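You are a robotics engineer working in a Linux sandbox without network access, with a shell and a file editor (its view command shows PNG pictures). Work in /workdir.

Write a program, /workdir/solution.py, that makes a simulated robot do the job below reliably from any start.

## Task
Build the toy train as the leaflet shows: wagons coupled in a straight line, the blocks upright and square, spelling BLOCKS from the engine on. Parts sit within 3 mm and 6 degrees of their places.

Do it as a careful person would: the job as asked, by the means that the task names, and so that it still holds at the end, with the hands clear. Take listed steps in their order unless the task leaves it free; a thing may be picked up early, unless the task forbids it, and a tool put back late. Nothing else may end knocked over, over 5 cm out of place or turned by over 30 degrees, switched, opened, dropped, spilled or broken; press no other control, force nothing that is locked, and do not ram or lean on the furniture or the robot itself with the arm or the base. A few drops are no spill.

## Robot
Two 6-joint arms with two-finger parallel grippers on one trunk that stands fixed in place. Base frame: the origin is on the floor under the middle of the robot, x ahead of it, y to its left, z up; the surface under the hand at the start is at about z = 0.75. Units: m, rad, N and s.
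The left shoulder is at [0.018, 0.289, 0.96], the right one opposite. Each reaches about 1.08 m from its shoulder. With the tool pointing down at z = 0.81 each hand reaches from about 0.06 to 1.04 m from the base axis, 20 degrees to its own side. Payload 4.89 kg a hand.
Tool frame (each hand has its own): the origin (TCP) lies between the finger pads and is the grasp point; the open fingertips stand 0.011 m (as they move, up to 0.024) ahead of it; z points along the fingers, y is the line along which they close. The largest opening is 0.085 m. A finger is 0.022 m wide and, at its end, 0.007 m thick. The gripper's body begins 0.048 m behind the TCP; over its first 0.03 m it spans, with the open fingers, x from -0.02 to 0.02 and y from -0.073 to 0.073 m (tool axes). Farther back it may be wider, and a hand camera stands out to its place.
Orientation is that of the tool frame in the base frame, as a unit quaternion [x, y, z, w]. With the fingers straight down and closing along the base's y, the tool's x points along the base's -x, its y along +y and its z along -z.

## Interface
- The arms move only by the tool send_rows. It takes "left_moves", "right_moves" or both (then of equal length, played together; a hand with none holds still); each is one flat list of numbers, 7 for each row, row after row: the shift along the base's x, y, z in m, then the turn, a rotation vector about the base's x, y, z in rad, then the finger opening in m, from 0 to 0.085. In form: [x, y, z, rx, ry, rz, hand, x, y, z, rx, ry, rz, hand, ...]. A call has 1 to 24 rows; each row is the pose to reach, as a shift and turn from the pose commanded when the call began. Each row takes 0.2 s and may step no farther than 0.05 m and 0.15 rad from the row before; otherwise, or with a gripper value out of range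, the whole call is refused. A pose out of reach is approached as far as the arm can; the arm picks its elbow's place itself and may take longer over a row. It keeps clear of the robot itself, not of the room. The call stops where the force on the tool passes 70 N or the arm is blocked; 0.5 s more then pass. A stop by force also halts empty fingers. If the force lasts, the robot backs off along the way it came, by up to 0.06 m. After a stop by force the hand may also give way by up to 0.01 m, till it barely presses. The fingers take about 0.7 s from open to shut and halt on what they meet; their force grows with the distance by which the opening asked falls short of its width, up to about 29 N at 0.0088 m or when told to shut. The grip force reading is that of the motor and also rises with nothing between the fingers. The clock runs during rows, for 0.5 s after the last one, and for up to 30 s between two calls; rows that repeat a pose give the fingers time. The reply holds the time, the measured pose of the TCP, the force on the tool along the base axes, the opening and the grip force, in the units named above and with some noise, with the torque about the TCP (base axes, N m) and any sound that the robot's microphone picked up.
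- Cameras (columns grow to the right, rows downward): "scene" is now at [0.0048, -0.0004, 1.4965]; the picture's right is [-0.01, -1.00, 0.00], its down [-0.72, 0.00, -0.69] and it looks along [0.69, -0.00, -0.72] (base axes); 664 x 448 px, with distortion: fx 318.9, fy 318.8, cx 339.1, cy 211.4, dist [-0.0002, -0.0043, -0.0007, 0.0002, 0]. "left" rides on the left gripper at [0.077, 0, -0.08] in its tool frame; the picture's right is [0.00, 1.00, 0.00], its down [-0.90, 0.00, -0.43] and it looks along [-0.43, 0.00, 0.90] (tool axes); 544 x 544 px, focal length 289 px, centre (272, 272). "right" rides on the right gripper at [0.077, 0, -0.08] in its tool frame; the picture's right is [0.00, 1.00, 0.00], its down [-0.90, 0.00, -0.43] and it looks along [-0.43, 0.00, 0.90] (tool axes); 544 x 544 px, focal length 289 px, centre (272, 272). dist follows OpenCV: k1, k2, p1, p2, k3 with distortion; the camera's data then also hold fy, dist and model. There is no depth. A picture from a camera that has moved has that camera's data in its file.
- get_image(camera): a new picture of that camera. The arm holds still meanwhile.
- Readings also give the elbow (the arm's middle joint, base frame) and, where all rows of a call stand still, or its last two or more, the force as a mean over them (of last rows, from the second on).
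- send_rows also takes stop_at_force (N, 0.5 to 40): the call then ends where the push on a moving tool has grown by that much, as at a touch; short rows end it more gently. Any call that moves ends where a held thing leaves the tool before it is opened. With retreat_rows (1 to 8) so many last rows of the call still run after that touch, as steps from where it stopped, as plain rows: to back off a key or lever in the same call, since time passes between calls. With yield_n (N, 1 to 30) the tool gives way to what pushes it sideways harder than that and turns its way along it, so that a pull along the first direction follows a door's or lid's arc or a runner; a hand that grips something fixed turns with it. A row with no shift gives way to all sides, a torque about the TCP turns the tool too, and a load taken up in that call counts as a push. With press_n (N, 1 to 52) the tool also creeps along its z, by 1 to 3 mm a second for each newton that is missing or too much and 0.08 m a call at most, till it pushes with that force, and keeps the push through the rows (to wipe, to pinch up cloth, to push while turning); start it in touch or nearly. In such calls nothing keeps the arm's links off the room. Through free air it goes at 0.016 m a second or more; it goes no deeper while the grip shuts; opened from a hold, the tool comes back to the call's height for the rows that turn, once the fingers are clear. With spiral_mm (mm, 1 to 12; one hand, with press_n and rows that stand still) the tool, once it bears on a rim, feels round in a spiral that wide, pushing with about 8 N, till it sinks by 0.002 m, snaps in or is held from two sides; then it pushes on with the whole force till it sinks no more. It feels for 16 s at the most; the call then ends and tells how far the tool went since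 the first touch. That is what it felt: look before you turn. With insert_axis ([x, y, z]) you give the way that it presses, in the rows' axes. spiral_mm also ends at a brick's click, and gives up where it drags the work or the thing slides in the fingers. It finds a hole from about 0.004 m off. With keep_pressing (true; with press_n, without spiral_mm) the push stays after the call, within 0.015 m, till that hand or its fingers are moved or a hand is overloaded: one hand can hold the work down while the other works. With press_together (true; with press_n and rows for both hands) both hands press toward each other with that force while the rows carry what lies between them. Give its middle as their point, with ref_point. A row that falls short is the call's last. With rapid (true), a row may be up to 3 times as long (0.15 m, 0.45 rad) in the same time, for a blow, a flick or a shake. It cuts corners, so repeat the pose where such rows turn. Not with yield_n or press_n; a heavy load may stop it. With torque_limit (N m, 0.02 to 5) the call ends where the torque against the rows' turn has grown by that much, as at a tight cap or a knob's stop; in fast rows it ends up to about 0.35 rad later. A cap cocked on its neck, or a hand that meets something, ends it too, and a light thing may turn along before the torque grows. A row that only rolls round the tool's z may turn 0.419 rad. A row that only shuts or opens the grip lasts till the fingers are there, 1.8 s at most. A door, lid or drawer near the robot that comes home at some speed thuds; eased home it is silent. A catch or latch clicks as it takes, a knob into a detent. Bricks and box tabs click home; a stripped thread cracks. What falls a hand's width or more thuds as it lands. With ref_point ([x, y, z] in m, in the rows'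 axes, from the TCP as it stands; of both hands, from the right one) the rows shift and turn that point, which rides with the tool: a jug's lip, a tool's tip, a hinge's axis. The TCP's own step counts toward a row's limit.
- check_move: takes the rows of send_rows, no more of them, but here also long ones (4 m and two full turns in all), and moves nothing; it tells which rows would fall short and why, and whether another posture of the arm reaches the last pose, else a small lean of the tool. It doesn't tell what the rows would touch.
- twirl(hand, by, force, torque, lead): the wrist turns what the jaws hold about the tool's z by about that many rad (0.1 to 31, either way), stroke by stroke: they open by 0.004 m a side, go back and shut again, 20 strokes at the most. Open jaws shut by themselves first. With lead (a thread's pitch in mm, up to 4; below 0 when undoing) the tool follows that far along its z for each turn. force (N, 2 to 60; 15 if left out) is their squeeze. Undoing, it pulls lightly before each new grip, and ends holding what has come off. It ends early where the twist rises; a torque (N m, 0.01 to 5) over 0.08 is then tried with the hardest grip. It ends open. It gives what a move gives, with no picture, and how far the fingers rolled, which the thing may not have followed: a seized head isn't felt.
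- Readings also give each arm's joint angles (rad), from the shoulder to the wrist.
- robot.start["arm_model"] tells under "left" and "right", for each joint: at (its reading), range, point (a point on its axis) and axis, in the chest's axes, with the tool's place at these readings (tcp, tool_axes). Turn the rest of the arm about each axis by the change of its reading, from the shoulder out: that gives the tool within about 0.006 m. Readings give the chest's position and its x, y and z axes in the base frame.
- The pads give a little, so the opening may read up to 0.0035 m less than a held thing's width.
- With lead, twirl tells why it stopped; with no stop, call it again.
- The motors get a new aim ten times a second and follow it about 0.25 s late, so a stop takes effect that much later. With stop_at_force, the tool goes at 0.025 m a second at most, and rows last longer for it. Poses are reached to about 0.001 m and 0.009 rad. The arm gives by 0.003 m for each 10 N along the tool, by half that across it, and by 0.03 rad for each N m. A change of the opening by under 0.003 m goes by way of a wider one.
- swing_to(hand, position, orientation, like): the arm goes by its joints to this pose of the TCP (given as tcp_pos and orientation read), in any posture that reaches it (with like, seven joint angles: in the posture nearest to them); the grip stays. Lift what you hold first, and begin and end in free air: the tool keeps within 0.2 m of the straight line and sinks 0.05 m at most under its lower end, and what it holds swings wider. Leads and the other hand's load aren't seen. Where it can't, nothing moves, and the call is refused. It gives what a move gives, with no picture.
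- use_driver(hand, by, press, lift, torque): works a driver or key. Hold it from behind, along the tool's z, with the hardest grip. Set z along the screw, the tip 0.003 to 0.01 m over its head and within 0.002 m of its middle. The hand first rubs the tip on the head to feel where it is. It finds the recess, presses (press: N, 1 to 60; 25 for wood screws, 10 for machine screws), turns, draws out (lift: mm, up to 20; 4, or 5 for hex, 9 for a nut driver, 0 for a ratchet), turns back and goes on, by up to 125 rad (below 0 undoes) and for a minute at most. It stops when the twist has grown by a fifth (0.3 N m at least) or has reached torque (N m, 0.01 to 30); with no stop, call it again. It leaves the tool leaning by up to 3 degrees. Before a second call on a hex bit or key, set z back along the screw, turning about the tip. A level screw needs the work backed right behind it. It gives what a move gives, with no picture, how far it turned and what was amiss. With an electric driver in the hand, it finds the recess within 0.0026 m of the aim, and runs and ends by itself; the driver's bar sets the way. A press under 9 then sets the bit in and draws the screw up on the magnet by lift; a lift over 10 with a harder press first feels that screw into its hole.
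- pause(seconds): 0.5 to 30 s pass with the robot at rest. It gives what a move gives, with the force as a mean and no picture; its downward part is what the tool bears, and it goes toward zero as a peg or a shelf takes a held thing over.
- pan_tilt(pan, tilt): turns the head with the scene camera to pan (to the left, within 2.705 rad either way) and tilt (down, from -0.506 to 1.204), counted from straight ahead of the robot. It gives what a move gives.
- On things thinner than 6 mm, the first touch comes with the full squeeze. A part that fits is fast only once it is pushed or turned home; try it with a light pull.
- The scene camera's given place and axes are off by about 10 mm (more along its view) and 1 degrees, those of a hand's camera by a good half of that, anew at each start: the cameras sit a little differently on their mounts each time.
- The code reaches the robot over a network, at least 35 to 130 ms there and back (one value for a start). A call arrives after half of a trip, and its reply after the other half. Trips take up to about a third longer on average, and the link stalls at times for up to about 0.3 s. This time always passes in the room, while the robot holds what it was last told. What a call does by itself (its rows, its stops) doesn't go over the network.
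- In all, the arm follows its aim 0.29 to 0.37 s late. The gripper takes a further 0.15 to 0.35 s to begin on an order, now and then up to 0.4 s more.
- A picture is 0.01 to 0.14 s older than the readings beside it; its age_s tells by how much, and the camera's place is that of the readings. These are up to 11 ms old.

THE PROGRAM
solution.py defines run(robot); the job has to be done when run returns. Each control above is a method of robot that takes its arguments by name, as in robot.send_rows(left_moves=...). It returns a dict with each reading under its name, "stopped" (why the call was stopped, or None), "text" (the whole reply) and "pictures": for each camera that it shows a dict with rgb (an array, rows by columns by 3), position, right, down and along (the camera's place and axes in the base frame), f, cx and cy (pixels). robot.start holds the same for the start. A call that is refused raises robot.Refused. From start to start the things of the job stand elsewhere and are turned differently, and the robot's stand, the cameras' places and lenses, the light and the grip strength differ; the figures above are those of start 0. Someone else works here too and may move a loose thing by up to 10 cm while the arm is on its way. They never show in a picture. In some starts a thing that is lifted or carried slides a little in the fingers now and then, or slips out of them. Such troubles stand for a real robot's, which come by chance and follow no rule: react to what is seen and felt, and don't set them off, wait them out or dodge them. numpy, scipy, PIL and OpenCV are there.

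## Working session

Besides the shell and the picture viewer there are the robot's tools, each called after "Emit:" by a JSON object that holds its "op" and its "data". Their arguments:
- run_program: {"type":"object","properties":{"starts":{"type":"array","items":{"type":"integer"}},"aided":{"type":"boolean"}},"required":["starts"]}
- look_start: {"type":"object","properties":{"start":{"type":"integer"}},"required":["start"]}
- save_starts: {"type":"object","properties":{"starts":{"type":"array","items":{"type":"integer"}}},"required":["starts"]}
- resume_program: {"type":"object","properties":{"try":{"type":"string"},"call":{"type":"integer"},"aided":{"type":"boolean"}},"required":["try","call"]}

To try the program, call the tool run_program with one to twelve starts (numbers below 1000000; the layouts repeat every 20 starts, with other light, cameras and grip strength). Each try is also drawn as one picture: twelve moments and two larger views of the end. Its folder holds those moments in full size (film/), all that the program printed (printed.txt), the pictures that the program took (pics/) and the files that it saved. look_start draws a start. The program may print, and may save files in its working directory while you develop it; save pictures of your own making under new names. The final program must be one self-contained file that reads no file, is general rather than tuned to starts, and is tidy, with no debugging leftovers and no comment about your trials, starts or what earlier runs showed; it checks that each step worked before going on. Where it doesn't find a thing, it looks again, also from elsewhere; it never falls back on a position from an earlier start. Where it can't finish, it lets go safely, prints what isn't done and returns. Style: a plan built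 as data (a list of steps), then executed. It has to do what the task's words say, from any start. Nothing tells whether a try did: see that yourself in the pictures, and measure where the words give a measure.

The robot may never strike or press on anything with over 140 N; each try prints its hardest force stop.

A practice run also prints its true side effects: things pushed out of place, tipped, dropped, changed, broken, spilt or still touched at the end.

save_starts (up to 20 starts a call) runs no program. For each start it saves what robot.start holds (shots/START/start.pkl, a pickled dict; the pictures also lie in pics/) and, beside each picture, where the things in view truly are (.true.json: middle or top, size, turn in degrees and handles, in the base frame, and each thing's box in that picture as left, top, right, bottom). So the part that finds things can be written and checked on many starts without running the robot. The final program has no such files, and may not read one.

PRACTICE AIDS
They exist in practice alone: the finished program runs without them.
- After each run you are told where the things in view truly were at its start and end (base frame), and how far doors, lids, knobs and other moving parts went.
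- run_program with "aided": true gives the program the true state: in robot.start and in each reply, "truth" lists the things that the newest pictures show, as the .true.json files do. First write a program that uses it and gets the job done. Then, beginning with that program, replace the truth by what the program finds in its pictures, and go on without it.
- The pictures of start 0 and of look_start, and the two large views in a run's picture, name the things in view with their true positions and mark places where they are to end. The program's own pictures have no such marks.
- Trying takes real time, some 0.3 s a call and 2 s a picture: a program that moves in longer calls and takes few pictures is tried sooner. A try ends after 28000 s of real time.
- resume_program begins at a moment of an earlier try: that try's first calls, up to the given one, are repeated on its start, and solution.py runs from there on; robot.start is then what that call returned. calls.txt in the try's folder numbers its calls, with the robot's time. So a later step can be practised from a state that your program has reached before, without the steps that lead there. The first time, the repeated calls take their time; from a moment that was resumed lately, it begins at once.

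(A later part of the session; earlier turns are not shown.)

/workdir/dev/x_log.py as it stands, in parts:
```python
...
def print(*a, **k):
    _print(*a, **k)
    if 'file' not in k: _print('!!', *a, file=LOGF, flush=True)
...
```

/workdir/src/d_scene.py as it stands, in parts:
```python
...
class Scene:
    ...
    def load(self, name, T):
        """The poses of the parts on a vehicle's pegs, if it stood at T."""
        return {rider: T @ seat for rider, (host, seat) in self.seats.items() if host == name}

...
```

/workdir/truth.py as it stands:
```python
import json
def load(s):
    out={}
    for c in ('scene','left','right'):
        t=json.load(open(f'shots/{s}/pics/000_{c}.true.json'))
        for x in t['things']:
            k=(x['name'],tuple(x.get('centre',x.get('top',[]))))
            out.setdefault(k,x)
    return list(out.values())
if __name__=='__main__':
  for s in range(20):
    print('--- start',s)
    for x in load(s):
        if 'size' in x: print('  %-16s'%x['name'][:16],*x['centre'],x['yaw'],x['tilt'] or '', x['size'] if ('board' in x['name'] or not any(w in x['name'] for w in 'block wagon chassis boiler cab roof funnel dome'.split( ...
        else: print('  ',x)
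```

```bash
cd /workdir && cat src/b_vision.py
```

```text
# ---------------------------------------------------------------- pictures

# Colours relative to the board's, as (log R/G, log B/G, log brightness):
# share of the picture, mean, then the covariance's Cholesky factor row by row.
COLOURS = [
    ("board", 0.6, (0.005, -0.020, -0.34), (0.029, -0.003, 0.028, -0.039, 0.024, 0.149)),
    ("board", 5.4, (0.000, 0.001, -0.05), (0.021, -0.003, 0.025, -0.002, 0.009, 0.118)),
    ("table", 0.8, (0.343, -0.419, -0.05), (0.022, -0.008, 0.034, 0.028, 0.037, 0.147)),
    ("table", 4.2, (0.329, -0.366, 0.14), (0.026, -0.020, 0.036, -0.029, 0.022, 0.114)),
    ("wood", 0.8, (0.311, -0.467, -0.11), (0.033, -0.037, 0.047, -0.048, 0.007, 0.183)),
    ("wood", 2.2, (0.280, -0.437, 0.29), (0.036, -0.018, 0.034, -0.043, 0.020, 0.120)),
    ("neutral", 1.0, (0.127, -0.172, 0.54), (0.022, -0.006, 0.030, -0.011, 0.022, 0.189)),
    ("neutral", 2.0, (0.113, -0.140, -0.47), (0.037, -0.032, 0.039, 0.064, -0.103, 0.362)),
    ("red", 1.0, (0.869, -0.234, -0.23), (0.090, -0.018, 0.049, -0.074, -0.074, 0.248)),
    ("pink", 1.0, (0.498, -0.004, 0.23), (0.058, 0.003, 0.039, -0.025, -0.073, 0.239)),
    ("orange", 1.0, (0.554, -0.671, -0.09), (0.058, -0.067, 0.080, -0.138, -0.115, 0.222)),
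    ("yellow", 1.0, (0.265, -0.920, 0.12), (0.043, -0.088, 0.103, -0.122, 0.018, 0.179)),
    ("green", 1.0, (-0.326, -0.537, -0.14), (0.065, 0.032, 0.045, 0.129, -0.105, 0.202)),
    ("blue", 1.0, (-0.296, 0.185, -0.09), (0.072, -0.027, 0.033, 0.037, 0.029, 0.263)),
    ("purple", 1.0, (0.347, 0.289, 0.01), (0.035, 0.030, 0.038, 0.010, -0.037, 0.246)),
    ("yellow", 1.0, (0.324, -1.004, -0.28), (0.036, -0.074, 0.098, 0.067, -0.022, 0.292)),
]
VIVID = ("red", "pink", "orange", "yellow", "green", "blue", "purple")
# What stands on the four sides of a part: height of its middle, width and height in mm,
# and its rows from the top as bit patterns.
MARKINGS = {
    "B": (18, 12.5, 25, "FC FE FF E7 E7 EF FE FE FF E7 E7 E7 E7 FE FE 00"),
    "L": (18, 12.5, 25, "70 70 70 70 70 70 70 70 70 70 70 70 70 7E 7E 3C"),
    "O": (18, 12.5, 25, "7E FF E7 E7 E7 E7 E7 E7 E7 E7 E7 E7 E7 E7 FF 7E"),
    "C": (18, 12.5, 25, "3C 7E 7F FF E7 E7 E6 E0 E0 E7 E7 E7 E7 7E 7E 00"),
    "K": (18, 12.5, 25, "EF EF EE FE FE FE FC FC FC FE FE EE EE EE E7 E7"),
    "S": (18, 12.5, 25, "3C 7E FE EE EE F0 78 7C 1E 0E EF E7 EE 7E 7E 18"),
    "window": (30.6, 26.5, 19, "FF FF FF FF FF FF"),
}
SEEN = 0.45         # a fit that scores this much is taken for the part
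SURE = 0.7          # with this much no better one is looked for
GONE = 0.2          # with less, even a part that was on a peg is no longer there


def colour_features(image, reference):
    logs = np.log(image + 10) - np.log(reference + 10).astype(np.float32)
    return np.stack([logs[..., 0] - logs[..., 1], logs[..., 2] - logs[..., 1], logs.mean(-1)], -1)


def paint_evidence(features):
    """For each paint, how likely each pixel shows it (0 to 255)."""
    likely = {}
    for paint, share, mean, factor in COLOURS:
        root = np.zeros((3, 3), np.float32)
        root[np.tril_indices(3)] = factor
        whitened = (features - np.float32(mean)) @ np.linalg.inv(root).T
        spread = np.einsum("...i,...i", whitened, whitened)
        density = share / root.diagonal().prod() * (1 + spread / 7) ** -5
        likely[paint] = likely.get(paint, 0) + density
    total = sum(likely.values()) + 1e-20
    neutral, light = likely.pop("neutral"), features[..., 2]
    likely["white"] = neutral * np.clip(light / 0.3, 0, 1)
    likely["black"] = neutral * np.clip((0.3 - light) / 0.4, 0, 1)
    likely["grey"] = neutral * np.clip(np.minimum(light + 1.4, 0.9 - light) / 0.4, 0, 1)
    return {paint: (255 * value / total).astype(np.uint8) for paint, value in likely.items()}


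def sample(image, uv):
    """Image values at pixel places of any array shape."""
    flat = np.clip(uv.reshape(-1, 2), -9, 9999).astype(np.float32)
    count = len(flat)
    flat = np.pad(flat, ((0, 1024 - count % 1024), (0, 0))).reshape(-1, 1024, 2)
    values = cv2.remap(image, flat, None, cv2.INTER_LINEAR, borderMode=cv2.BORDER_REPLICATE)
    return values.reshape(-1, *image.shape[2:])[:count].reshape(uv.shape[:-1] + image.shape[2:])


class View:
    """One picture with its camera; for a hand's camera also the hand that shows in it."""

    def __init__(self, picture, hand=None, opening=MAX_OPENING, mount=np.eye(4)):
        self.hand = hand
        self.image = picture["rgb"].astype(np.float32)
        self.focal = picture["f"]
        self.centre = np.array([picture["cx"], picture["cy"]]) - 0.5
        u, _, v = np.linalg.svd(np.c_[picture["right"], picture["down"], picture["along"]])
        self.given = pose(picture["position"], u @ v)
        self.pose = self.given @ mount
        self.tool = self.given @ inverse(CAMERA)
        self.fingers = gripper(round(opening / MM))[0] if hand else []
        self.paints, self.clear = {}, None
        self.mask_hand()

    @property
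    def eye(self):
        return self.pose[:3, 3]

    def local(self, points):
        return (points - self.eye) @ self.pose[:3, :3]

    def project(self, points):
        local = self.local(points)
        return local[..., :2] / np.maximum(local[..., 2:], 1e-3) * self.focal + self.centre

    def rays(self, uv):
        return np.c_[(uv - self.centre) / self.focal, np.ones(len(uv))] @ self.pose[:3, :3].T

    def mask_hand(self, cargo=()):
        """Mark the pixels that the hand, and the solids that it holds, leave free."""
        self.clear = np.zeros(self.image.shape[:2], np.uint8)
        self.clear[4:-4, 4:-4] = 1
        for solid, T in [(finger, self.tool) for finger in self.fingers] + list(cargo):
            points = apply(T, solid.vertices)
            points = points[self.local(points)[:, 2] > 0.005]
            if len(points) > 2:
                hull = cv2.convexHull(self.project(points).round().astype(np.int32))
                cv2.fillConvexPoly(self.clear, hull, 0)
                cv2.polylines(self.clear, [hull], True, 0, 5)

    def board_colour(self, board):
        """The colour of the well-lit board in this picture; None if too little of it shows."""
        points = apply(board, grid(np.linspace(-0.17, 0.17, 60), np.linspace(-0.41, 0.41, 140), [0]))
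        uv = self.project(points)
        pixels = sample(self.image, uv[sample(self.clear, uv) > 0])
        logs = np.log(pixels + 10)
        pixels = pixels[(np.abs(logs[:, 2] - logs[:, 0] - 0.3) < 0.25)
                        & (np.abs(logs[:, 1] - logs[:, 0] - 0.15) < 0.15)]
        if len(pixels) < 80:
            return None
        return np.median(pixels[pixels.sum(1) >= np.median(pixels.sum(1))], axis=0)

    def classify(self, reference):
        smooth = cv2.GaussianBlur(self.image, (0, 0), 0.7)
        self.paints = paint_evidence(colour_features(smooth, reference))

    def evidence(self, paint, uv):
        return sample(self.paints[paint], uv) / 255


# ---------------------------------------------------------------- fitting shapes to pictures

def placed(shape, T):
    return [(solid, T) for solid in shape.solids]


def cast(origin, directions, solids):
    """For each ray, the index of the first solid that it meets (or -1) and how far that is."""
    depth, first = np.full(len(directions), np.inf), np.full(len(directions), -1)
    units = unit(directions)
    for index, (solid, T) in enumerate(solids):
        offset = apply(T, solid.centre) - origin
        near = np.flatnonzero(offset @ offset - (units @ offset) ** 2 < solid.radius ** 2)
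        if len(near) == 0:
            continue
        normals = solid.planes[:, :3] @ T[:3, :3].T
        slope = directions[near] @ normals.T + 1e-12
        t = -(normals @ (origin - T[:3, 3]) + solid.planes[:, 3]) / slope
        enter, leave = np.where(slope < 0, t, 0).max(1), np.where(slope > 0, t, np.inf).min(1)
        hit = (enter < leave) & (enter < depth[near])
        depth[near[hit]], first[near[hit]] = enter[hit], index
    return first, depth


def silhouette(view, solid, T, spacing):
    """Points of a solid (own frame) along its outline in the picture, with outward normals."""
    world = apply(T, solid.vertices)
    depth = view.local(world)[:, 2]
    if depth.min() < 0.02:
        return np.zeros((0, 3)), np.zeros((0, 2))
    uv = view.project(world)
    hull = cv2.convexHull(uv.astype(np.float32), returnPoints=False)[:, 0]
    a, b = hull, np.roll(hull, -1)
    sides = uv[b] - uv[a]
    lengths = np.linalg.norm(sides, axis=1) + 1e-9
    ends = np.cumsum(lengths)
    count = int(np.clip(ends[-1] / spacing, 10, 200))
    along = (np.arange(count) + 0.5) * ends[-1] / count
    k = np.searchsorted(ends, along)
    t = 1 - (ends[k] - along) / lengths[k]
    t = (t * depth[a[k]] / (t * depth[a[k]] + (1 - t) * depth[b[k]]))[:, None]
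    points = solid.vertices[a[k]] * (1 - t) + solid.vertices[b[k]] * t
    return points, np.c_[sides[k, 1], -sides[k, 0]] / lengths[k, None]


def board_outline(view, T):
    """Like silhouette, for the edge of the board's blue field, which may pass behind the camera."""
    corners = np.array([(1, 1, 0), (-1, 1, 0), (-1, -1, 0), (1, -1, 0)]) * BOARD.vertices.max(0)
    sides = np.roll(corners, -1, axis=0) - corners
    points = np.vstack([c + np.linspace(0.02, 0.98, 70)[:, None] * s for c, s in zip(corners, sides)])
    ahead = points + np.repeat(unit(sides), 70, axis=0) * MM
    step = unit(view.project(apply(T, ahead)) - view.project(apply(T, points)))
    front = view.local(apply(T, points))[:, 2] > 0.05
    return points[front], np.c_[-step[:, 1], step[:, 0]][front]


def contour(view, shape, T, others):
    """The edges of a part that should show: points (own frame), picture normals and paints."""
    if shape is BOARD:
        pieces = [board_outline(view, T)]
    else:
        pieces = [silhouette(view, solid, T, 3) for solid in shape.solids]
    owner = np.concatenate([np.full(len(p), i) for i, (p, _) in enumerate(pieces)])
    points, normals = (np.vstack(x) for x in zip(*pieces))
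    world = apply(T, points)
    uv = view.project(world)
    solids = placed(shape, T) + others
    paints = np.array([solid.paint for solid, _ in solids] + [""])
    inner, _ = cast(view.eye, view.rays(uv - 1.5 * normals), solids)
    outer, depth = cast(view.eye, view.rays(uv + 2.5 * normals), solids)
    behind = depth > view.local(world)[:, 2] - MM
    rim = (paints[owner] == "hole") & (outer >= 0) & (outer < len(shape.solids))
    keep = (inner == owner) & (paints[outer] != paints[owner]) & (behind | rim)
    keep &= (sample(view.clear, uv + normals) > 0) & (paints[owner] != "window")
    return points[keep], normals[keep], paints[owner[keep]]


def find_edges(view, uv, normals, paints, reach):
    """How far along each normal the picture's edge lies (pixels), and how far to trust it."""
    t = np.arange(-reach - 3, reach + 3.01, 0.5)
    lines = uv[:, None] + t[:, None] * normals[:, None]
    across = np.c_[-normals[:, 1], normals[:, 0]][:, None]
    colours = sum(sample(view.image, lines + k * across) for k in (-1, 0, 1)) / 3
    inside = -np.log(colours.mean(2) + 10) * 2
    for paint in set(paints) - {"hole"}:
        inside[paints == paint] = view.evidence(paint, lines[paints == paint])
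    inside = cv2.blur(inside, (5, 1))
    drop = np.clip(inside[:, :-8] - inside[:, 8:], 0, 1)[:, 1:-1]
    change = (colours[:, 2:] - colours[:, :-2])[:, 4:-4]
    strength = np.linalg.norm(change - 0.4 * change.mean(2, keepdims=True), axis=2)
    t = t[5:-5]
    merit = np.sqrt(strength) * (0.1 + drop) * np.exp(-0.5 * (t / (reach + 1)) ** 2)
    peak = (strength[:, 1:-1] >= strength[:, :-2]) & (strength[:, 1:-1] >= strength[:, 2:])
    k, row = 1 + np.argmax(merit[:, 1:-1] * peak, axis=1), np.arange(len(uv))
    a, b, c = strength[row, k - 1], strength[row, k], strength[row, k + 1]
    offset = t[k] + np.clip(0.25 * (a - c) / np.minimum(a - 2 * b + c, -1e-6), -0.5, 0.5)
    return offset, peak[row, k - 1] * np.minimum(b / 8, 1) * np.minimum(0.25 + 2 * drop[row, k], 1)


def edge_terms(view, shape, T, others, reach):
    """Edge errors and weights, with their slopes for a twist of the part and of the camera."""
    points, normals, paints = contour(view, shape, T, others)
    if len(points) < 4:
        return np.zeros(0), np.zeros(0), np.zeros((0, 6)), np.zeros((0, 6))
    world = apply(T, points)
    local = view.local(world)
    error, trust = find_edges(view, view.project(world), normals, paints, reach)
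    weight = trust / (1 + (error / (0.55 * reach)) ** 2) ** 2
    slope = np.c_[normals, -(normals * local[:, :2]).sum(1) / local[:, 2]] * view.focal / local[:, 2:]
    in_base = slope @ view.pose[:3, :3].T
    of_part = np.c_[in_base * MM, np.cross(world - apply(T, shape.centre), in_base) * DEG]
    of_camera = -np.c_[slope * MM, np.cross(local, slope) * DEG]
    return error, weight, of_part, of_camera


def twisted(shape, T, twist):
    """The pose after a shift (mm) and a turn about the part's middle (degrees), in base axes."""
    T = turned_about(T, apply(T, shape.centre), turn(twist[3:] * DEG))
    return shifted(T, twist[:3] * MM)


def twist_between(shape, A, B):
    return np.r_[(apply(B, shape.centre) - apply(A, shape.centre)) / MM,
                 rotvec_of(B[:3, :3] @ A[:3, :3].T) / DEG]


def stiffness(spreads, axes=np.eye(3)):
    """The prior of a pose from its six spreads (mm, degrees) along the given axes."""
    both = np.kron(np.eye(2), axes)
    return both @ np.diag(1 / np.square(spreads, dtype=float)) @ both.T


LOOSE = stiffness((20, 20, 10, 8, 8, 30))
STANDING = stiffness((20, 20, 0.03, 0.02, 0.02, 30))
LEANING = stiffness((10, 10, 1, 1.5, 1.5, 10))
STILL = stiffness((0.5, 0.5, 0.03, 0.02, 0.02, 0.7))


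def fit(shape, T, views, others, prior, reaches=(6, 5, 3, 2, 1.5, 1.5), anchor=None):
    """Move a pose until the shape's edges lie on those of the pictures."""
    anchor = T if anchor is None else anchor
    for reach in reaches:
        normal, pull = prior.copy(), prior @ twist_between(shape, T, anchor)
        for view in views:
            error, weight, slopes, _ = edge_terms(view, shape, T, others, reach)
            normal += slopes.T @ (slopes * weight[:, None])
            pull += slopes.T @ (weight * error)
        T = twisted(shape, T, np.linalg.solve(normal, pull))
    return T


def judge(shape, T, views, others):
    """How well a pose explains the pictures (0 to 1); None if hardly any of the part is in view."""
    on_edge, painted, spilt = [], [], 0
    solids = placed(shape, T) + others
    for view in views:
        points, normals, paints = contour(view, shape, T, others)
        if len(points) < 12:
            continue
        world = apply(T, points)
        error, trust = find_edges(view, view.project(world), normals, paints, 3)
        slack = 0.7 + 0.25 * MM * view.focal / view.local(world)[:, 2]
        on_edge += list(np.minimum(2 * trust, 1) * np.exp(-0.5 * (error / slack) ** 2))
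        if shape.solids[0].paint in VIVID:
            beyond = (view.project(world) + 4 * normals)[paints != "hole"]
            unknown = cast(view.eye, view.rays(beyond), solids)[0] < 0
            spilt += np.sum(unknown & (view.evidence(shape.solids[0].paint, beyond) > 0.6))
        uv = view.project(apply(T, shape.skin))
        uv = uv[sample(view.clear, uv) > 0]
        first, _ = cast(view.eye, view.rays(uv), solids)
        for index, solid in enumerate(shape.solids):
            if solid.paint in view.paints and np.any(first == index):
                painted += list(view.evidence(solid.paint, uv[first == index]))
    if len(on_edge) < 25 or not painted:
        return None
    return float(np.mean(on_edge) * min(1.0, np.mean(painted) / 0.65) * max(0.0, 1 - 2 * spilt / len(on_edge)))


def best_twist(shape, T, views, others, twists):
    """Of many small changes of a pose, the one whose outline best encloses the part's paint."""
    middle = apply(T, shape.centre)
    spins = Rotation.from_rotvec(twists[:, 3:] * DEG).as_matrix().transpose(0, 2, 1)
    score = -1e-4 * np.linalg.norm(twists, axis=1)
    for view in views:
        points, normals, paints = contour(view, shape, T, others)
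        keep = np.flatnonzero(paints != "hole")
        keep = keep[::len(keep) // 80 + 1]
        uv = view.project((apply(T, points[keep]) - middle) @ spins + (middle + twists[:, :3] * MM)[:, None])
        for paint in set(paints[keep]):
            at, out = uv[:, paints[keep] == paint], 3 * normals[keep][paints[keep] == paint]
            score += (view.evidence(paint, at - out) - view.evidence(paint, at + out)).sum(1) / (len(keep) + 5)
    return score.max(), twisted(shape, T, twists[np.argmax(score)])


def marking_match(shape, T, views, others):
    """How well the holes and the letters or windows of a cube-like part agree with a pose."""
    height, width, tall, rows = MARKINGS[shape.marking]
    picture = np.pad(np.float32(np.unpackbits(np.uint8(list(bytes.fromhex(rows)))[:, None], axis=1)), 1)
    half = np.array(shape.size) / 2
    a, b = grid(*[np.linspace(-0.78, 0.78, 25)] * 2).T
    at = np.c_[a * half[1] / width + 0.5, 0.5 - (half[2] * (1 + b) - height) / tall]
    sign = sample(picture, at * (np.array(picture.shape[::-1]) - 2) + 0.5)
    opening = -1.0 * (np.hypot(a, b) * half[0] < 5.4)
    faces = [(turn((0, 0, k * np.pi / 2)), np.c_[0 * a + 1, a, b], sign) for k in range(4)]
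    faces += [(R, np.c_[a, b, 0 * a + 1], opening) for R in (np.eye(3), INVERTED)]
    total = weights = 1e-9
    for view, (R, points, pattern) in itertools.product(views, faces):
        world = apply(T, (points * half) @ R.T * MM + shape.centre)
        sight = view.eye - world.mean(0)
        facing = unit(world.mean(0) - apply(T, shape.centre)) @ unit(sight)
        if facing < 0.25:
            continue
        uv = view.project(world)
        shown = (sample(view.clear, uv) > 0) & (cast(view.eye, view.rays(uv), others)[1]
                                                > view.local(world)[:, 2])
        if shown.mean() > 0.7:
            value = np.log(sample(view.image, uv[shown]).min(1) + 20)
            value, expected = value - value.mean(), pattern[shown] - pattern[shown].mean()
            weight = facing / (sight @ sight)
            total += weight * unit(value) @ unit(expected)
            weights += weight
    return total / weights


def which_way_up(shape, T, views, others):
    """Turn a fitted cube so that its markings agree with the pictures."""
    turns = [np.eye(3), INVERTED, LYING, LYING.T, ON_END, ON_END.T]
    poses = [T @ turned_about(np.eye(4), shape.centre, R) for R in turns]
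    return max(poses, key=lambda P: marking_match(shape, P, views, others) + 0.01 * P[2, 2])


# ---------------------------------------------------------------- searching

class Overhead:
    """Several pictures merged into maps from above, each sharp at one height."""
    CELL = 2.5 * MM

    def __init__(self, views, frame, low, high):
        self.views, self.frame, self.low = views, frame, np.array(low)
        axes = [np.arange(a, b, self.CELL) for a, b in zip(low, high)]
        self.size = tuple(len(a) for a in axes)
        self.cells = grid(*axes, [0.0])
        self.levels = {}

    def evidence(self, paint, height):
        if height not in self.levels:
            places = [v.project(apply(self.frame, self.cells + height * UP)) for v in self.views]
            self.levels[height] = [(np.float32(uv), sample(v.clear, uv))
                                   for v, uv in zip(self.views, places)]
        total = count = 0
        for view, (uv, shown) in zip(self.views, self.levels[height]):
            total, count = total + shown * view.evidence(paint, uv), count + shown
        return np.float32(total / (count + 0.3)).reshape(self.size)

    def place(self, index):
        return np.r_[self.low + np.array(np.unravel_index(index, self.size)) * self.CELL, 0]


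def resting(shape, R):
    """The pose of a shape that lies on the plane z = 0, turned by R, its middle over the origin."""
    middle = R @ shape.centre
    return pose((-middle[0], -middle[1], -(shape.vertices @ R[2]).min()), R)


def footprints(shape, T):
    """Correlation kernels of a resting shape seen from above, one for each of its paints."""
    cells = int(shape.radius / Overhead.CELL) + 5
    line = np.arange(-cells, cells + 1) * Overhead.CELL
    solids = [(solid, T) for solid in shape.solids if solid.paint != "hole"]
    first, _ = cast(50 * UP, grid(line, line, [-50.0]), solids)
    seen = np.array([solid.paint for solid, _ in solids] + [""])[first].reshape(len(line), -1)
    kernels = {}
    for paint in set(seen.ravel()) - {"", "window"}:
        inside = np.float32(seen == paint)
        halo = cv2.dilate(inside, cv2.getStructuringElement(cv2.MORPH_ELLIPSE, (9, 9))) - inside
        kernels[paint] = inside / inside.sum() - 0.7 * halo / halo.sum()
    return kernels


def guesses(shape, overhead, taken, floor=0.0):
    """Likely poses of a shape that rests at the given height, the likeliest first."""
    found = []
    for R in (np.eye(3), *shape.rests):
        upright = abs(R[2, 2]) > 0.9
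        span = (360 / shape.symmetry if shape.symmetry else 1) if upright else 360
        if not upright and shape.symmetry > 1:
            span = 180
        rest = resting(shape, R)
        top = min(0.75 * apply(rest, shape.vertices)[:, 2].max(), 0.026)
        height = round((floor + top) / 0.012) * 0.012
        maps = {}
        for yaw in np.arange(0, span, 10 if shape.is_vehicle else 22.5) * DEG:
            T = level(0, 0, floor, yaw) @ rest
            kernels = footprints(shape, T)
            for paint in kernels.keys() - maps.keys():
                maps[paint] = overhead.evidence(paint, height) ** 2 * ~taken
            score = np.mean([cv2.filter2D(maps[p], -1, k) for p, k in kernels.items()], axis=0)
            score[taken] = -1
            for _ in range(2 if span > 1 else 5):
                best = int(np.argmax(score))
                found.append((score.flat[best] + 0.05 * (R[2, 2] > 0.9),
                              overhead.frame @ shifted(T, overhead.place(best))))
                cv2.circle(score, [int(i) for i in np.unravel_index(best, score.shape)[::-1]], 14, -1, -1)
    return [T for score, T in sorted(found, key=lambda item: -item[0]) if score > 0.08]


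def nearest_views(views, point, count):
    """The closest pictures that show a point."""
    shown = [v for v in views if sample(v.clear, v.project(point + 0.015 * SIGNS)).mean() > 0.7]
    return sorted(shown, key=lambda v: np.linalg.norm(v.eye - point))[:count]


def locate_board(views, height):
    """A first pose of the board: a bluish field of its size with wood all round it."""
    cell = 0.006
    xs, ys = np.arange(0, 1.4, cell), np.arange(-1, 1, cell)
    points = grid(xs, ys, [height])
    blue = np.zeros(len(points))
    for view in views:
        uv = view.project(points)
        logs = np.log(sample(view.image, uv) + 10)
        blue += np.clip((logs[:, 2] - logs[:, 0] + 0.1) / 0.25, -1, 1) * sample(view.clear, uv)
    blue = np.float32(np.clip(blue, -1, 1)).reshape(len(xs), -1)
    line, best = np.arange(-90, 91) * cell, (-1, None)
    for yaw in np.arange(-30, 31, 1.5) * DEG:
        local = np.abs(grid(line, line, [0]) @ turn((0, 0, yaw)))[:, :2] - BOARD.vertices.max(0)[:2]
        outside = local.max(1).reshape(len(line), -1)
        field, frame = outside < 0, (outside > 0) & (outside < 0.03)
        score = cv2.filter2D(blue, -1, field / field.sum() - frame / frame.sum())
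        i, j = np.unravel_index(np.argmax(score), score.shape)
        if score[i, j] > best[0]:
            best = (score[i, j], level(xs[i], ys[j], height, yaw))
    return best[1] if best[0] > 0.7 else None
```

```bash
cd /workdir && cat dev/x_log.py dev/x_drop.py dev/lib.py dev/show.py; ls runs; grep -n -B12 -A14 "not seen in the fingers" runs/010_start21/log.txt | cut -c1-220
```

```text
import pickle, time, traceback
np.set_printoptions(suppress=True, linewidth=200)
LOGF = open('log.txt', 'w'); PICS = []; SCORES = []
def log(*a): print(*a, file=LOGF, flush=True)
_judge = judge
def judge(*a):
    r = _judge(*a); SCORES.append(r and round(r, 2)); return r
def wrap(cls, name, before=None, after=None):
    f = getattr(cls, name)
    def g(self, *a, **k):
        c = before(self, *a, **k) if before else None
        r = f(self, *a, **k)
        if after: after(self, r, c, *a, **k)
        return r
    setattr(cls, name, g)
def _send(s, r, c, poses, **o):
    F = np.array(s.reply[s.name + '_contact_force'])
    if r or abs(F).max() > 3: log('   send', s.name, 't=%.0f' % s.reply['time'], 'z %.4f' % s.tool[2, 3], 'F', F, 'w', s.width, (r or '')[:75])
wrap(Arm, 'send', after=_send)
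wrap(Arm, 'set_fingers', after=lambda s, r, c, o: log('   fingers %.4f -> %.4f' % (o, s.width), s.reply[s.name + '_contact_force']))
wrap(Scene, 'track', lambda s, n, v: (SCORES.clear(), s.poses[n])[1], lambda s, r, c, n, v: v and log('   track', n, r, SCORES, twist_between(SHAPES[n], c, s.poses[n]).round(1), len(v)))
wrap(Scene, 'find', lambda s, *a: (SCORES.clear(), time.process_time())[1], lambda s, r, c, n, o, t: log('   find', n, t, '%.0fs' % (time.process_time() - c), len(SCORES), max([x or 0 for x in SCORES] + [0]), n in s.poses and (s.centre(n).round(4).tolist(), round(yaw_of(s.poses[n]) / DEG, 1), s.poses[n][2, :3].round(2).tolist())))
def _grip(s, r, c, arm, view):
    log('   grip', arm.held, SCORES, twist_between(SHAPES[arm.held], c, arm.grip).round(1), 'w', arm.width)
wrap(Builder, 'measure_grip', lambda s, arm, view: (SCORES.clear(), arm.grip)[1], _grip)
def _look(s, v, c, arm):
    PICS.append(dict(image=np.uint8(v.image), given=v.given, pose=v.pose, hand=v.hand, width=arm.width, held=arm.held, grip=arm.grip, poses=dict(s.scene.poses), board=s.scene.board, seats=dict(s.scene.seats), case=s.scene.case, colour=arm.colour, line=s.planner.line, focus=s.focus))
    log('  look %d' % (len(PICS) - 1), arm.name, 't=%.0f' % arm.reply['time'], 'aim-tool', ((arm.aim - arm.tool)[:3, 3] / MM).round(1), 'bias', (arm.bias[:3, 3] / MM).round(1))
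    p = PICS[-1]; p['image'] = cv2.imencode('.png', p['image'])[1]
    pickle.dump(p, open('looks.pkl', 'ab')); p['image'] = None
wrap(Builder, 'look', after=_look)
def _pick(s, n, m):
    log('PICK', n, m.arm.name, 'cost %.1f' % m.cost, 'arrives' if m.arrives else 'STAGE %s' % m.target[:3, 3].round(3), 'tilts %.0f %.0f' % (angle_between((s.scene.poses[n] @ m.hold)[:3, 2], -UP) / DEG, angle_between((m.target @ m.hold)[:3, 2], -UP) / DEG), 'at', s.scene.centre(n).round(4))
wrap(Builder, 'grasp', _pick, lambda s, r, c, n, m: log('   grasped off', twist_between(SHAPES[n], inverse(m.hold), inverse(m.arm.tool) @ SHAPES[n].nearest_twin(s.scene.poses[n], m.arm.tool @ r)).round(1)))
wrap(Builder, 'approach', after=lambda s, r, c, a, T: log('   approach err', ((a.tool - T)[:3, 3] / MM).round(1), (rotvec_of(a.tool[:3, :3] @ T[:3, :3].T) / DEG).round(1)))
wrap(Builder, 'put', lambda s, m, st=None: log(' PUT'))
wrap(Builder, 'release', lambda s, a, o: a.held and log('   release; off', twist_between(SHAPES[a.held], s.scene.poses[a.held], a.tool @ a.grip).round(1)))
wrap(Builder, 'recover', lambda s, **k: log('RECOVER', k))
wrap(Builder, 'inspect', lambda s, st: log('INSPECT'), lambda s, r, c, st: log('   out of line', [(t.part, round(out_of_line(s.scene.poses[t.part], s.goal(t)) / MM, 1)) for t in PLAN[-2:] if t.part in s.scene.poses and 'chassis' in s.scene.poses]))
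wrap(Builder, 'straighten', lambda s, st: log('STRAIGHTEN', st.part))
_print = print
def print(*a, **k):
    _print(*a, **k)
    if 'file' not in k: _print('!!', *a, file=LOGF, flush=True)
_run = run
def run(robot):
    t = time.process_time()
    try: _run(robot)
    finally: log('cpu', time.process_time() - t)

# practice only: let carried parts go at random to exercise the recovery
RNG = np.random.default_rng(int(time.time())); DROPS = Counter()
_travel = Builder.travel
def travel(self, arm, T):
    if not arm.held or DROPS[arm.held] >= 1 or RNG.random() > 0.6: return _travel(self, arm, T)
    DROPS[arm.held] += 1
    way = self.planner.way(arm, T)
    poses = [P for A, B in zip((arm.aim, *way), way) for P in (*arm.between(A, B, 0.03), B)]
    k = max(0, len(poses) - int(RNG.integers(1, 9)))
    poses += [poses[-1]] * 3
    lead = max(0, k - 6)
    arm.send(poses[:lead])
    chunk = poses[lead:k + 4]; w = arm.width
    rows = [np.r_[P[:3, 3] - arm.aim[:3, 3], rotvec_of(P[:3, :3] @ arm.aim[:3, :3].T), arm.opening if lead + i < k else w + 0.006] for i, P in enumerate(chunk)]
    arm.reply = self.robot.send_rows(**{arm.name + '_moves': np.ravel(rows).tolist()})
    arm.aim = arm.tool if arm.reply['stopped'] else chunk[-1]
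    arm.set_fingers(arm.opening)
    raise Setback('practice drop of ' + arm.held)
Builder.travel = travel
import os,sys,pickle,time,glob
os.chdir('/workdir'); sys.path.insert(0,'/workdir')
for _f in sorted(glob.glob('src/*.py')): exec(compile(open(_f).read(),_f,'exec'))
import truth
PAL={'board':(40,40,90),'table':(90,60,30),'wood':(240,210,150),'white':(255,255,255),'black':(0,0,0),'grey':(128,128,128),'red':(255,0,0),'pink':(255,140,200),'orange':(255,130,0),'yellow':(255,255,0),'green':(0,200,0),'blue':(0,120,255),'purple':(160,0,255)}
def paintmap(v):
    ks=list(v.paints); a=np.argmax([v.paints[k] for k in ks],0); return np.uint8([PAL[k] for k in ks])[a]
def save(name,ims,cols=4,z=1):
    ims=[np.uint8(i) for i in ims]; h=max(i.shape[0] for i in ims); w=max(i.shape[1] for i in ims)
    ims=[np.pad(i,((0,h-i.shape[0]),(0,w-i.shape[1]),(0,0))) for i in ims]
    while len(ims)%cols: ims.append(ims[0]*0)
    m=np.vstack([np.hstack(ims[i:i+cols]) for i in range(0,len(ims),cols)])
    cv2.imwrite('pics/'+name+'.png',cv2.resize(m[...,::-1],None,fx=z,fy=z,interpolation=cv2.INTER_AREA))
class FakeArm:
    def __init__(s,n): s.name=n; s.mount=np.eye(4)
KEY={'pink':'block B','orange':'block L','yellow':'block O','green':'block C','blue':'block K','purple':'block S'}
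def keyof(n):
    if 'peg block' in n: return KEY[n.split()[0]]
    for k in ('chassis','wagon','boiler','cab','roof','funnel','dome'):
        if k in n: return k
def compare(sc,things):
    out=[]
    for x in things:
        k=keyof(x['name']) if 'size' in x else None
        if not k: continue
        ns=[n for n in sc.poses if n.startswith(k)]
        if not ns: out.append(k+' MISSING'); continue
        def mid(n):
            v=SHAPES[n].vertices; return apply(sc.poses[n],(v.min(0)+v.max(0))/2)
        n=min(ns,key=lambda n:np.linalg.norm(mid(n)-x['centre'])); T=sc.poses[n]; sym=SHAPES[n].symmetry
        d=(mid(n)-x['centre'])/MM; tilt=angle_between(T[:3,2],UP)/DEG
        dy=wrapped(yaw_of(T)/DEG-x['yaw'],360/sym) if sym and tilt<45 else 0
        bad=np.linalg.norm(d)>1.8 or abs(dy)>2 or abs(tilt-x['tilt'])>2
        out.append(('!! ' if bad else '')+'%s %s y%.1f t%.0f/%d'%(n,d.round(1),dy,tilt,x['tilt']))
    return out
def draw(v,items,z=1):
    im=cv2.resize(np.uint8(v.image),None,fx=z,fy=z,interpolation=cv2.INTER_CUBIC)
    for i,(sh,T) in enumerate(items):
        oth=[p for j,(s2,T2) in enumerate(items) if j!=i and s2 is not BOARD for p in placed(s2,T2)]
        P,n,_=contour(v,sh,T,oth)
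        for p in v.project(apply(T,P)): cv2.circle(im,tuple(np.round(p*z+(z-1)/2).astype(int)),0 if z<2 else 1,(0,255,0),-1)
    return im
def looks(run):
    out=[]
    with open(f'runs/{run}/looks.pkl','rb') as f:
        while True:
            try: out.append(pickle.load(f))
            except EOFError: return out
def toview(p):
    g=p['given']; v=View(dict(rgb=cv2.imdecode(p['image'],1),f=289.0,cx=272,cy=272,position=g[:3,3],right=g[:3,0],down=g[:3,1],along=g[:3,2]),p['hand'],float(np.clip(p['width'],0,.085)),inverse(g)@p['pose'])
    v.classify(p['colour']); return v
exec(open('/workdir/dev/lib.py').read())
# show.py run i j k ... [z=1] [crop=u0,v0,u1,v1]
opt=dict(a.split('=') for a in sys.argv[2:] if '=' in a); L=looks(sys.argv[1]); z=int(opt.get('z',1)); c=[int(x)*z for x in opt.get('crop','0,0,544,470').split(',')]
ims=[]
for i in [int(a) for a in sys.argv[2:] if '=' not in a]:
    p=L[i]; v=toview(p); im=draw(v,[(SHAPES[n],T) for n,T in p['poses'].items() if 'raw' not in opt],z)
    if 'paint' in opt: im=cv2.resize(paintmap(v)*v.clear[...,None],None,fx=z,fy=z,interpolation=0)
    im=im[c[1]:c[3],c[0]:c[2]].copy(); cv2.putText(im,str(i),(5,20),0,.7,(255,255,0),2); ims.append(im)
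save('m',ims,int(opt.get('cols',min(3,len(ims)))))
002_start1
003_start4
004_start4
005_start0
005_start15
005_start2
005_start9
006_start15
007_start4
008_start4
009_start0
009_start12
009_start14
009_start4
010_start21
010_start23
010_start25
010_start27
636-   track wagon 2 True [0.85] [ 0.1 -0.  -0.  -0.  -0.   0.1] 3
637-   track block O True [0.83] [ 0.1  0.  -0.   0.   0.   0. ] 3
638-   track block C True [0.9] [ 0.2 -0.   0.   0.   0.   0.1] 3
639-   track block K True [0.75] [ 0.1 -0.1 -0.  -0.   0.  -0. ] 3
640-   find block S True 1s 4 0.84 ([0.6633, -0.3248, 0.7765], -6.2, [0.0, 0.0, 1.0])
641-PICK block S right cost 0.1 arrives tilts 0 0 at [ 0.6633 -0.3248  0.7765]
642-  look 148 right t=963 aim-tool [ 0.2 -0.2  0.6] bias [-0.3  0.5  0.8]
643-   track block S True [0.89] [-0.2  0.2  0.   0.   0.  -0.2] 1
644-   approach err [-0.7  0.1  0.6] [0.1 0.1 0.1]
645-   approach err [ 1.4  0.4 -0. ] [0.1 0.1 0.1]
646-   fingers 0.0220 -> 0.0359 [-0.6, -0.1, -0.8]
647-   grasped off [ 0.6  1.4 -0.1  0.1  0.1  0.1]
648:!! mount block S: the block S is not seen in the fingers
649-RECOVER {'thoroughly': False}
650-   send right t=973 z 0.8628 F [ 0.7 -0.4 -0.7] w 0.0224 stopped in row 1 (right hand): the held thing left the tool; the commanded 
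651-!! mount block S: the right arm stopped in row 1 (right hand): the held thing left the tool; the commanded pose is now the measured one
652-RECOVER {'thoroughly': False}
653-  look 149 right t=978 aim-tool [ 0.7  0.5 -0.1] bias [ 0.2 -0.   1. ]
654-  look 150 right t=981 aim-tool [ 0.1 -0.9  0.8] bias [ 0.1 -0.5  0.6]
655-  look 151 right t=985 aim-tool [ 0.4  0.2 -0.2] bias [0.1 0.4 0.6]
656-   track wagon 1 None [None] [0. 0. 0. 0. 0. 0.] 1
657-   track wagon 2 True [0.89] [-0.1 -0.1 -0.   0.   0.  -0.1] 3
658-   track block L None [None] [0. 0. 0. 0. 0. 0.] 1
659-   track block O True [0.81] [-0.2  0.1  0.  -0.  -0.   0.1] 1
660-   track block C True [0.9] [-0.2 -0.2 -0.  -0.   0.   0.1] 2
661-   track block K True [0.87] [-0.2 -0.  -0.  -0.   0.  -0. ] 2
662-   find block S True 1s 4 0.87 ([0.665, -0.3249, 0.7765], -6.1, [0.0, 0.0, 1.0])
```

```bash
cd /workdir && ls runs/010_start21 | head; ls runs/010_start21/pics | tail -40 | tr '\n' ' '; grep -n "t=96[3-9]\|97[0-3]" runs/010_start21/calls.txt | head; tail -45 runs/010_start21/calls.txt | cut -c1-200 | head -30; echo; grep -n -B14 -A22 "did not close on the funnel" runs/010_start25/log.txt | cut -c1-200
```

```text
calls.txt
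film
film.png
log.txt
looks.pkl
pics
printed.txt
solution.py
508_right.json 508_right.png 514_right.json 514_right.png 517_right.json 517_right.png 519_right.json 519_right.png 521_right.json 521_right.png 526_right.json 526_right.png 530_right.json 530_right.png 532_right.json 532_right.png 534_right.json 534_right.png 536_right.json 536_right.png 541_right.json 541_right.png 543_right.json 543_right.png 545_right.json 545_right.png 550_right.json 550_right.png 552_right.json 552_right.png 554_right.json 554_right.png 556_right.json 556_right.png 558_right.json 558_right.png 561_left.json 561_left.png 563_left.json 563_left.png 475:475 970.2 s send_rows
476:476 971.8 s send_rows
477:477 971.9 s get_image
478:478 973.2 s send_rows
470 959.2 s get_image
471 963.4 s send_rows
472 963.5 s get_image
473 966.2 s send_rows
474 968.6 s send_rows
475 970.2 s send_rows
476 971.8 s send_rows
477 971.9 s get_image
478 973.2 s send_rows
479 974.6 s send_rows
480 977.8 s send_rows
481 977.9 s get_image
482 980.9 s send_rows
483 981.0 s get_image
484 985.4 s send_rows
485 985.5 s get_image
486 989.7 s send_rows
487 989.9 s get_image
488 992.6 s send_rows
489 995.0 s send_rows
490 996.8 s send_rows
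491 998.4 s send_rows
492 998.5 s get_image
493 1000.8 s send_rows
494 1000.9 s get_image
495 1003.6 s send_rows
496 1003.7 s get_image
497 1006.8 s send_rows
498 1009.0 s send_rows
499 1010.4 s send_rows

166-  look 44 left t=305 aim-tool [-0.   0.1 -0.4] bias [-0.1  0.5 -0.7]
167-  look 45 left t=310 aim-tool [-0.1  0.6 -0.3] bias [ 0.5 -0.6 -0.6]
168-   track chassis True [0.92] [ 0.3  0.2  0.   0.   0.  -0.1] 3
169-   track cab True [0.85] [-0. -0.  0.  0. -0.  0.] 3
170-   track boiler True [0.68] [-0.1  0.  -0.  -0.  -0.  -0.2] 3
171-   track roof True [0.77] [ 0.  -0.2  0.   0.   0.   0.1] 3
172-   track dome True [0.84] [-0.1  0.2 -0.   0.  -0.   0. ] 1
173-   find funnel True 1s 6 0.69 ([0.635, 0.3241, 0.7749], -18.6, [0.0, -0.0, -1.0])
174-PICK funnel left cost 49.3 STAGE [ 0.676 -0.001  0.77 ] tilts 45 51 at [0.635  0.3241 0.7749]
175-  look 46 left t=322 aim-tool [-0.5  0.1 -0.4] bias [-0.3  0.1 -1.2]
176-   track funnel True [0.61, 0.62, 0.67] [0.2 0.2 0.  0.  0.  0. ] 1
177-   approach err [0.1 0.4 0.6] [ 0.1 -0.  -0.1]
178-   approach err [-0.2 -0.2 -0. ] [ 0.1 -0.  -0.1]
179-   fingers 0.0140 -> 0.0212 [-0.3, -1.0, 3.0]
180:!! mount funnel: the fingers did not close on the funnel
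181-RECOVER {'thoroughly': False}
182-   fingers 0.0372 -> 0.0373 [-0.5, 0.5, -1.0]
183-  look 47 left t=336 aim-tool [ 0.6 -0.1 -0.7] bias [ 0.9  0.  -0.4]
184-  look 48 left t=339 aim-tool [-0.5 -0.1 -0.2] bias [ 0.   0.2 -0.5]
185-  look 49 left t=343 aim-tool [ 0.1  0.2 -0.6] bias [ 0.3 -0.6 -0.8]
186-   track chassis True [0.89] [ 0.2  0.3 -0.   0.   0.  -0. ] 2
187-   track wagon 1 True [0.81] [ 0.1  0.1 -0.  -0.   0.   0. ] 1
188-   track block C True [0.87] [ 0.  -0.1 -0.  -0.   0.   0.1] 3
189-   track block S None [None] [0. 0. 0. 0. 0. 0.] 1
190-   track cab True [0.76] [0.3 0.  0.  0.  0.  0.2] 2
191-   track boiler True [0.66] [ 0.2  0.2  0.   0.  -0.   0.4] 3
192-   track roof True [0.82] [ 0.1  0.1  0.  -0.   0.   0.1] 3
193-   track funnel True [0.24, 0.76, 0.76] [  7.5  -3.6  -0.   -0.    0.  -17.6] 3
194-   track dome None [None] [0. 0. 0. 0. 0. 0.] 1
195-PICK funnel left cost 50.6 STAGE [0.676 0.031 0.77 ] tilts 60 36 at [0.6427 0.3208 0.7749]
196-  look 50 left t=357 aim-tool [-0.  -0.2 -0.3] bias [ 1.6 -0.1  0.2]
197-   track funnel True [0.84] [-0.4  0.4  0.  -0.  -0.   0. ] 1
198-   approach err [0.3 0.4 0.5] [ 0.  -0.1  0.1]
199-   approach err [-0.5 -0.7 -0.5] [ 0.1  0.5 -0.4]
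200-   fingers 0.0140 -> 0.0269 [-0.6, 0.7, 0.4]
201-   grasped off [ 0.3  0.8 -0.2 -0.1 -0.5 -0.2]
202-   grip funnel [0.78, 0.95, 0.62] [ 3.9  0.2 -0.2  0.3  2.7  0.5] w 0.0269
```

```bash
cd /workdir && cat > dev/mont.py <<'E'
import sys,cv2,numpy as np
ims=[cv2.imread(p) for p in sys.argv[1:]]
h=min(i.shape[0] for i in ims)
cv2.imwrite('/workdir/pics/m.png',np.hstack([i[:h] for i in ims]))
E
python3 dev/mont.py runs/010_start21/pics/472_right.png runs/010_start21/pics/477_right.png runs/010_start21/pics/481_right.png; python3 dev/show.py 010_start25 45 46 50 >/dev/null; cp pics/m.png pics/m2.png; python3 dev/mont.py runs/010_start21/pics/472_right.png runs/010_start21/pics/477_right.png runs/010_start21/pics/481_right.png
```

```text
[ WARN:0@0.023] global loadsave.cpp:275 findDecoder imread_('runs/010_start21/pics/472_right.png'): can't open/read file: check file path/integrity
[ WARN:0@0.023] global loadsave.cpp:275 findDecoder imread_('runs/010_start21/pics/477_right.png'): can't open/read file: check file path/integrity
Traceback (most recent call last):
  File "/workdir/dev/mont.py", line 3, in <module>
    h=min(i.shape[0] for i in ims)
  File "/workdir/dev/mont.py", line 3, in <genexpr>
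    h=min(i.shape[0] for i in ims)
          ^^^^^^^
AttributeError: 'NoneType' object has no attribute 'shape'
[ WARN:0@0.018] global loadsave.cpp:275 findDecoder imread_('runs/010_start21/pics/472_right.png'): can't open/read file: check file path/integrity
[ WARN:0@0.018] global loadsave.cpp:275 findDecoder imread_('runs/010_start21/pics/477_right.png'): can't open/read file: check file path/integrity
Traceback (most recent call last):
  File "/workdir/dev/mont.py", line 3, in <module>
    h=min(i.shape[0] for i in ims)
  File "/workdir/dev/mont.py", line 3, in <genexpr>
    h=min(i.shape[0] for i in ims)
          ^^^^^^^
AttributeError: 'NoneType' object has no attribute 'shape'
```

View /workdir/pics/m.png

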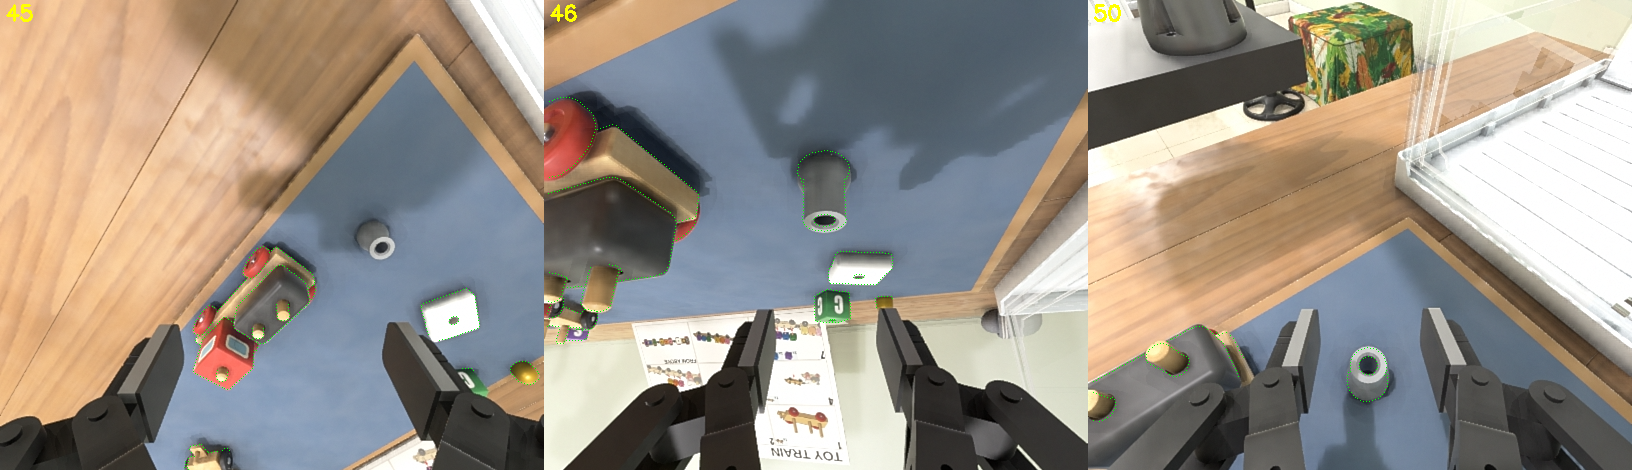

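View /workdir/pics/m2.png

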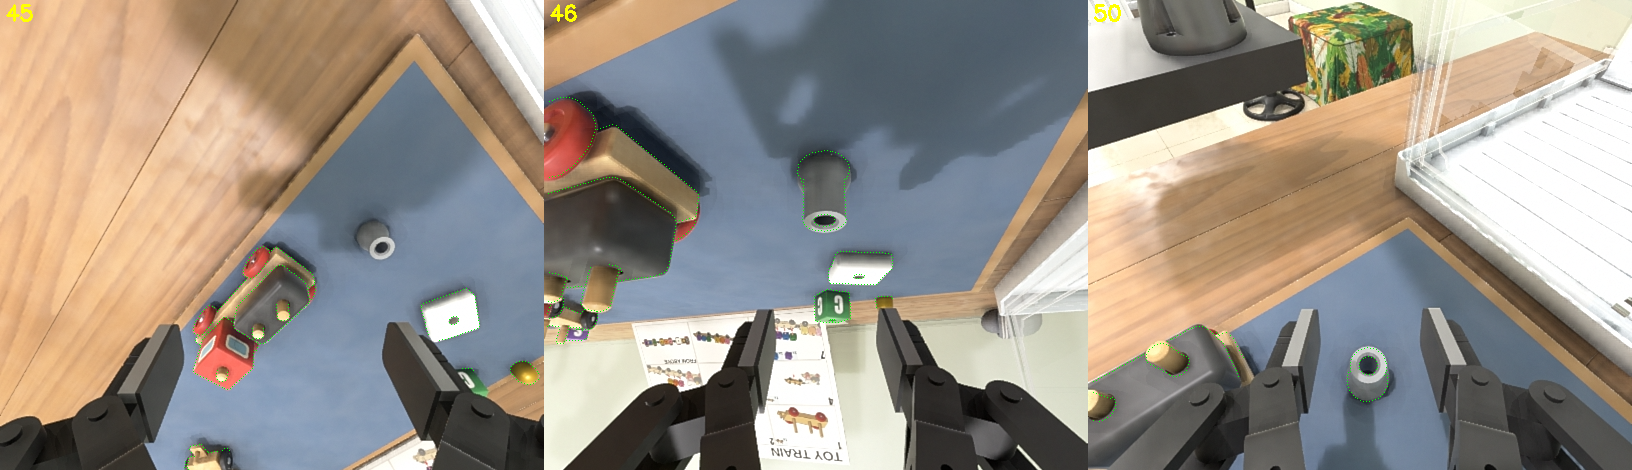

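```bash
cd /workdir && ls runs/010_start21/pics | grep png | sed -n '/^46/,/^49/p' | tr '\n' ' '; sed -n 468,482p runs/010_start21/calls.txt
```

```text
461_left.png 465_left.png 470_right.png 475_right.png 479_right.png 481_right.png 483_right.png 485_right.png 490_right.png 468 954.8 s get_image
469 959.1 s send_rows
470 959.2 s get_image
471 963.4 s send_rows
472 963.5 s get_image
473 966.2 s send_rows
474 968.6 s send_rows
475 970.2 s send_rows
476 971.8 s send_rows
477 971.9 s get_image
478 973.2 s send_rows
479 974.6 s send_rows
480 977.8 s send_rows
481 977.9 s get_image
482 980.9 s send_rows
```

```bash
cd /workdir && python3 dev/mont.py runs/010_start21/pics/470_right.png runs/010_start21/pics/475_right.png runs/010_start21/pics/479_right.png
```

```text
(no output)
```

View /workdir/pics/m.png

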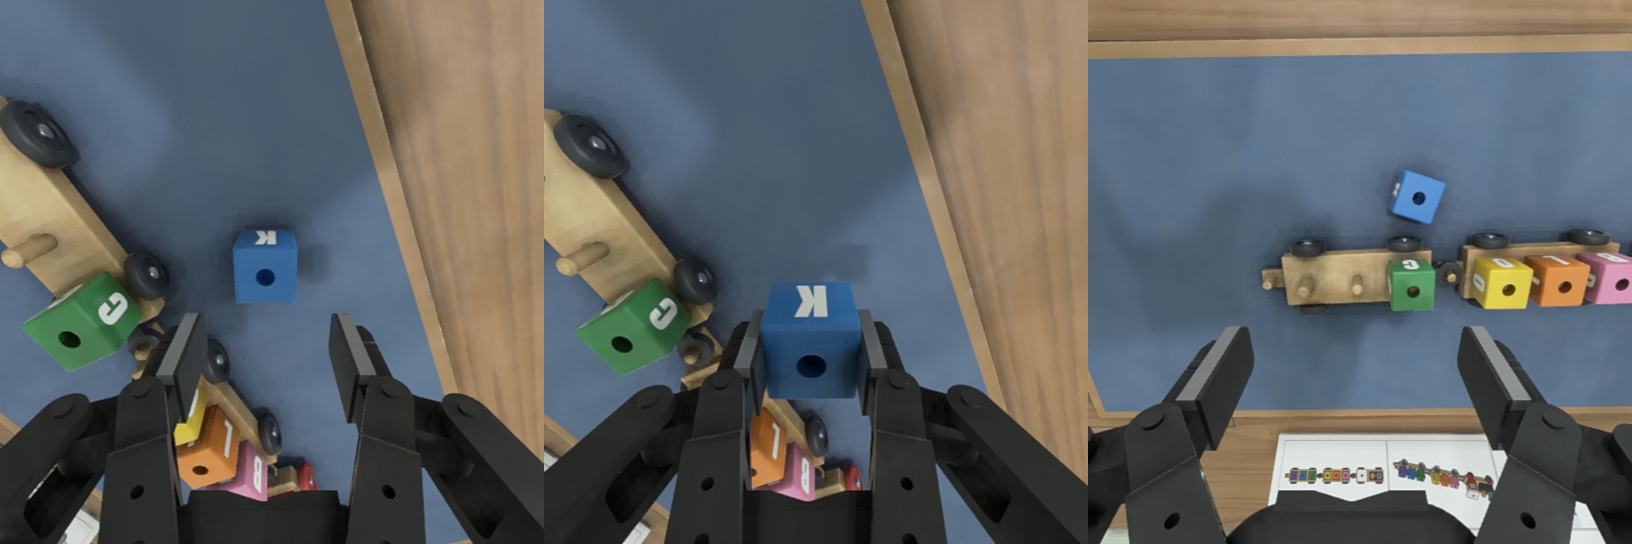

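```bash
cd /workdir && cat runs/010_start21/pics/508_right.json | head -c 600; echo; python3 - <<'E'
import json,glob
for f in sorted(glob.glob('runs/010_start21/pics/5[0-4]*.json')):
    j=json.load(open(f)); print(f[-14:], [round(x,3) for x in j['position']])
E
```

```text
{"position": [0.5155, -0.6054, 0.9211], "right": [-0.9313, 0.3641, 0.0085], "down": [0.297, 0.7458, 0.5963], "along": [0.2109, 0.5579, -0.8027], "f": 289.0, "cx": 272.0, "cy": 272.0, "age_s": 0.054}
501_right.json [0.638, -0.27, 1.018]
503_right.json [0.511, -0.601, 0.925]
508_right.json [0.515, -0.605, 0.921]
514_right.json [0.605, -0.251, 1.04]
517_right.json [0.621, -0.101, 1.004]
519_right.json [0.611, -0.366, 1.019]
521_right.json [0.655, -0.401, 0.941]
526_right.json [0.656, -0.401, 0.943]
530_right.json [0.561, -0.325, 1.04]
532_right.json [0.579, -0.174, 1.004]
534_right.json [0.568, -0.439, 1.018]
536_right.json [0.656, -0.401, 0.941]
541_right.json [0.656, -0.401, 0.942]
543_right.json [0.741, -0.282, 0.967]
545_right.json [0.742, -0.281, 0.939]
```

```bash
cd /workdir && python3 dev/mont.py runs/010_start21/pics/521_right.png runs/010_start21/pics/526_right.png runs/010_start21/pics/530_right.png
```

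```text
(no output)
```

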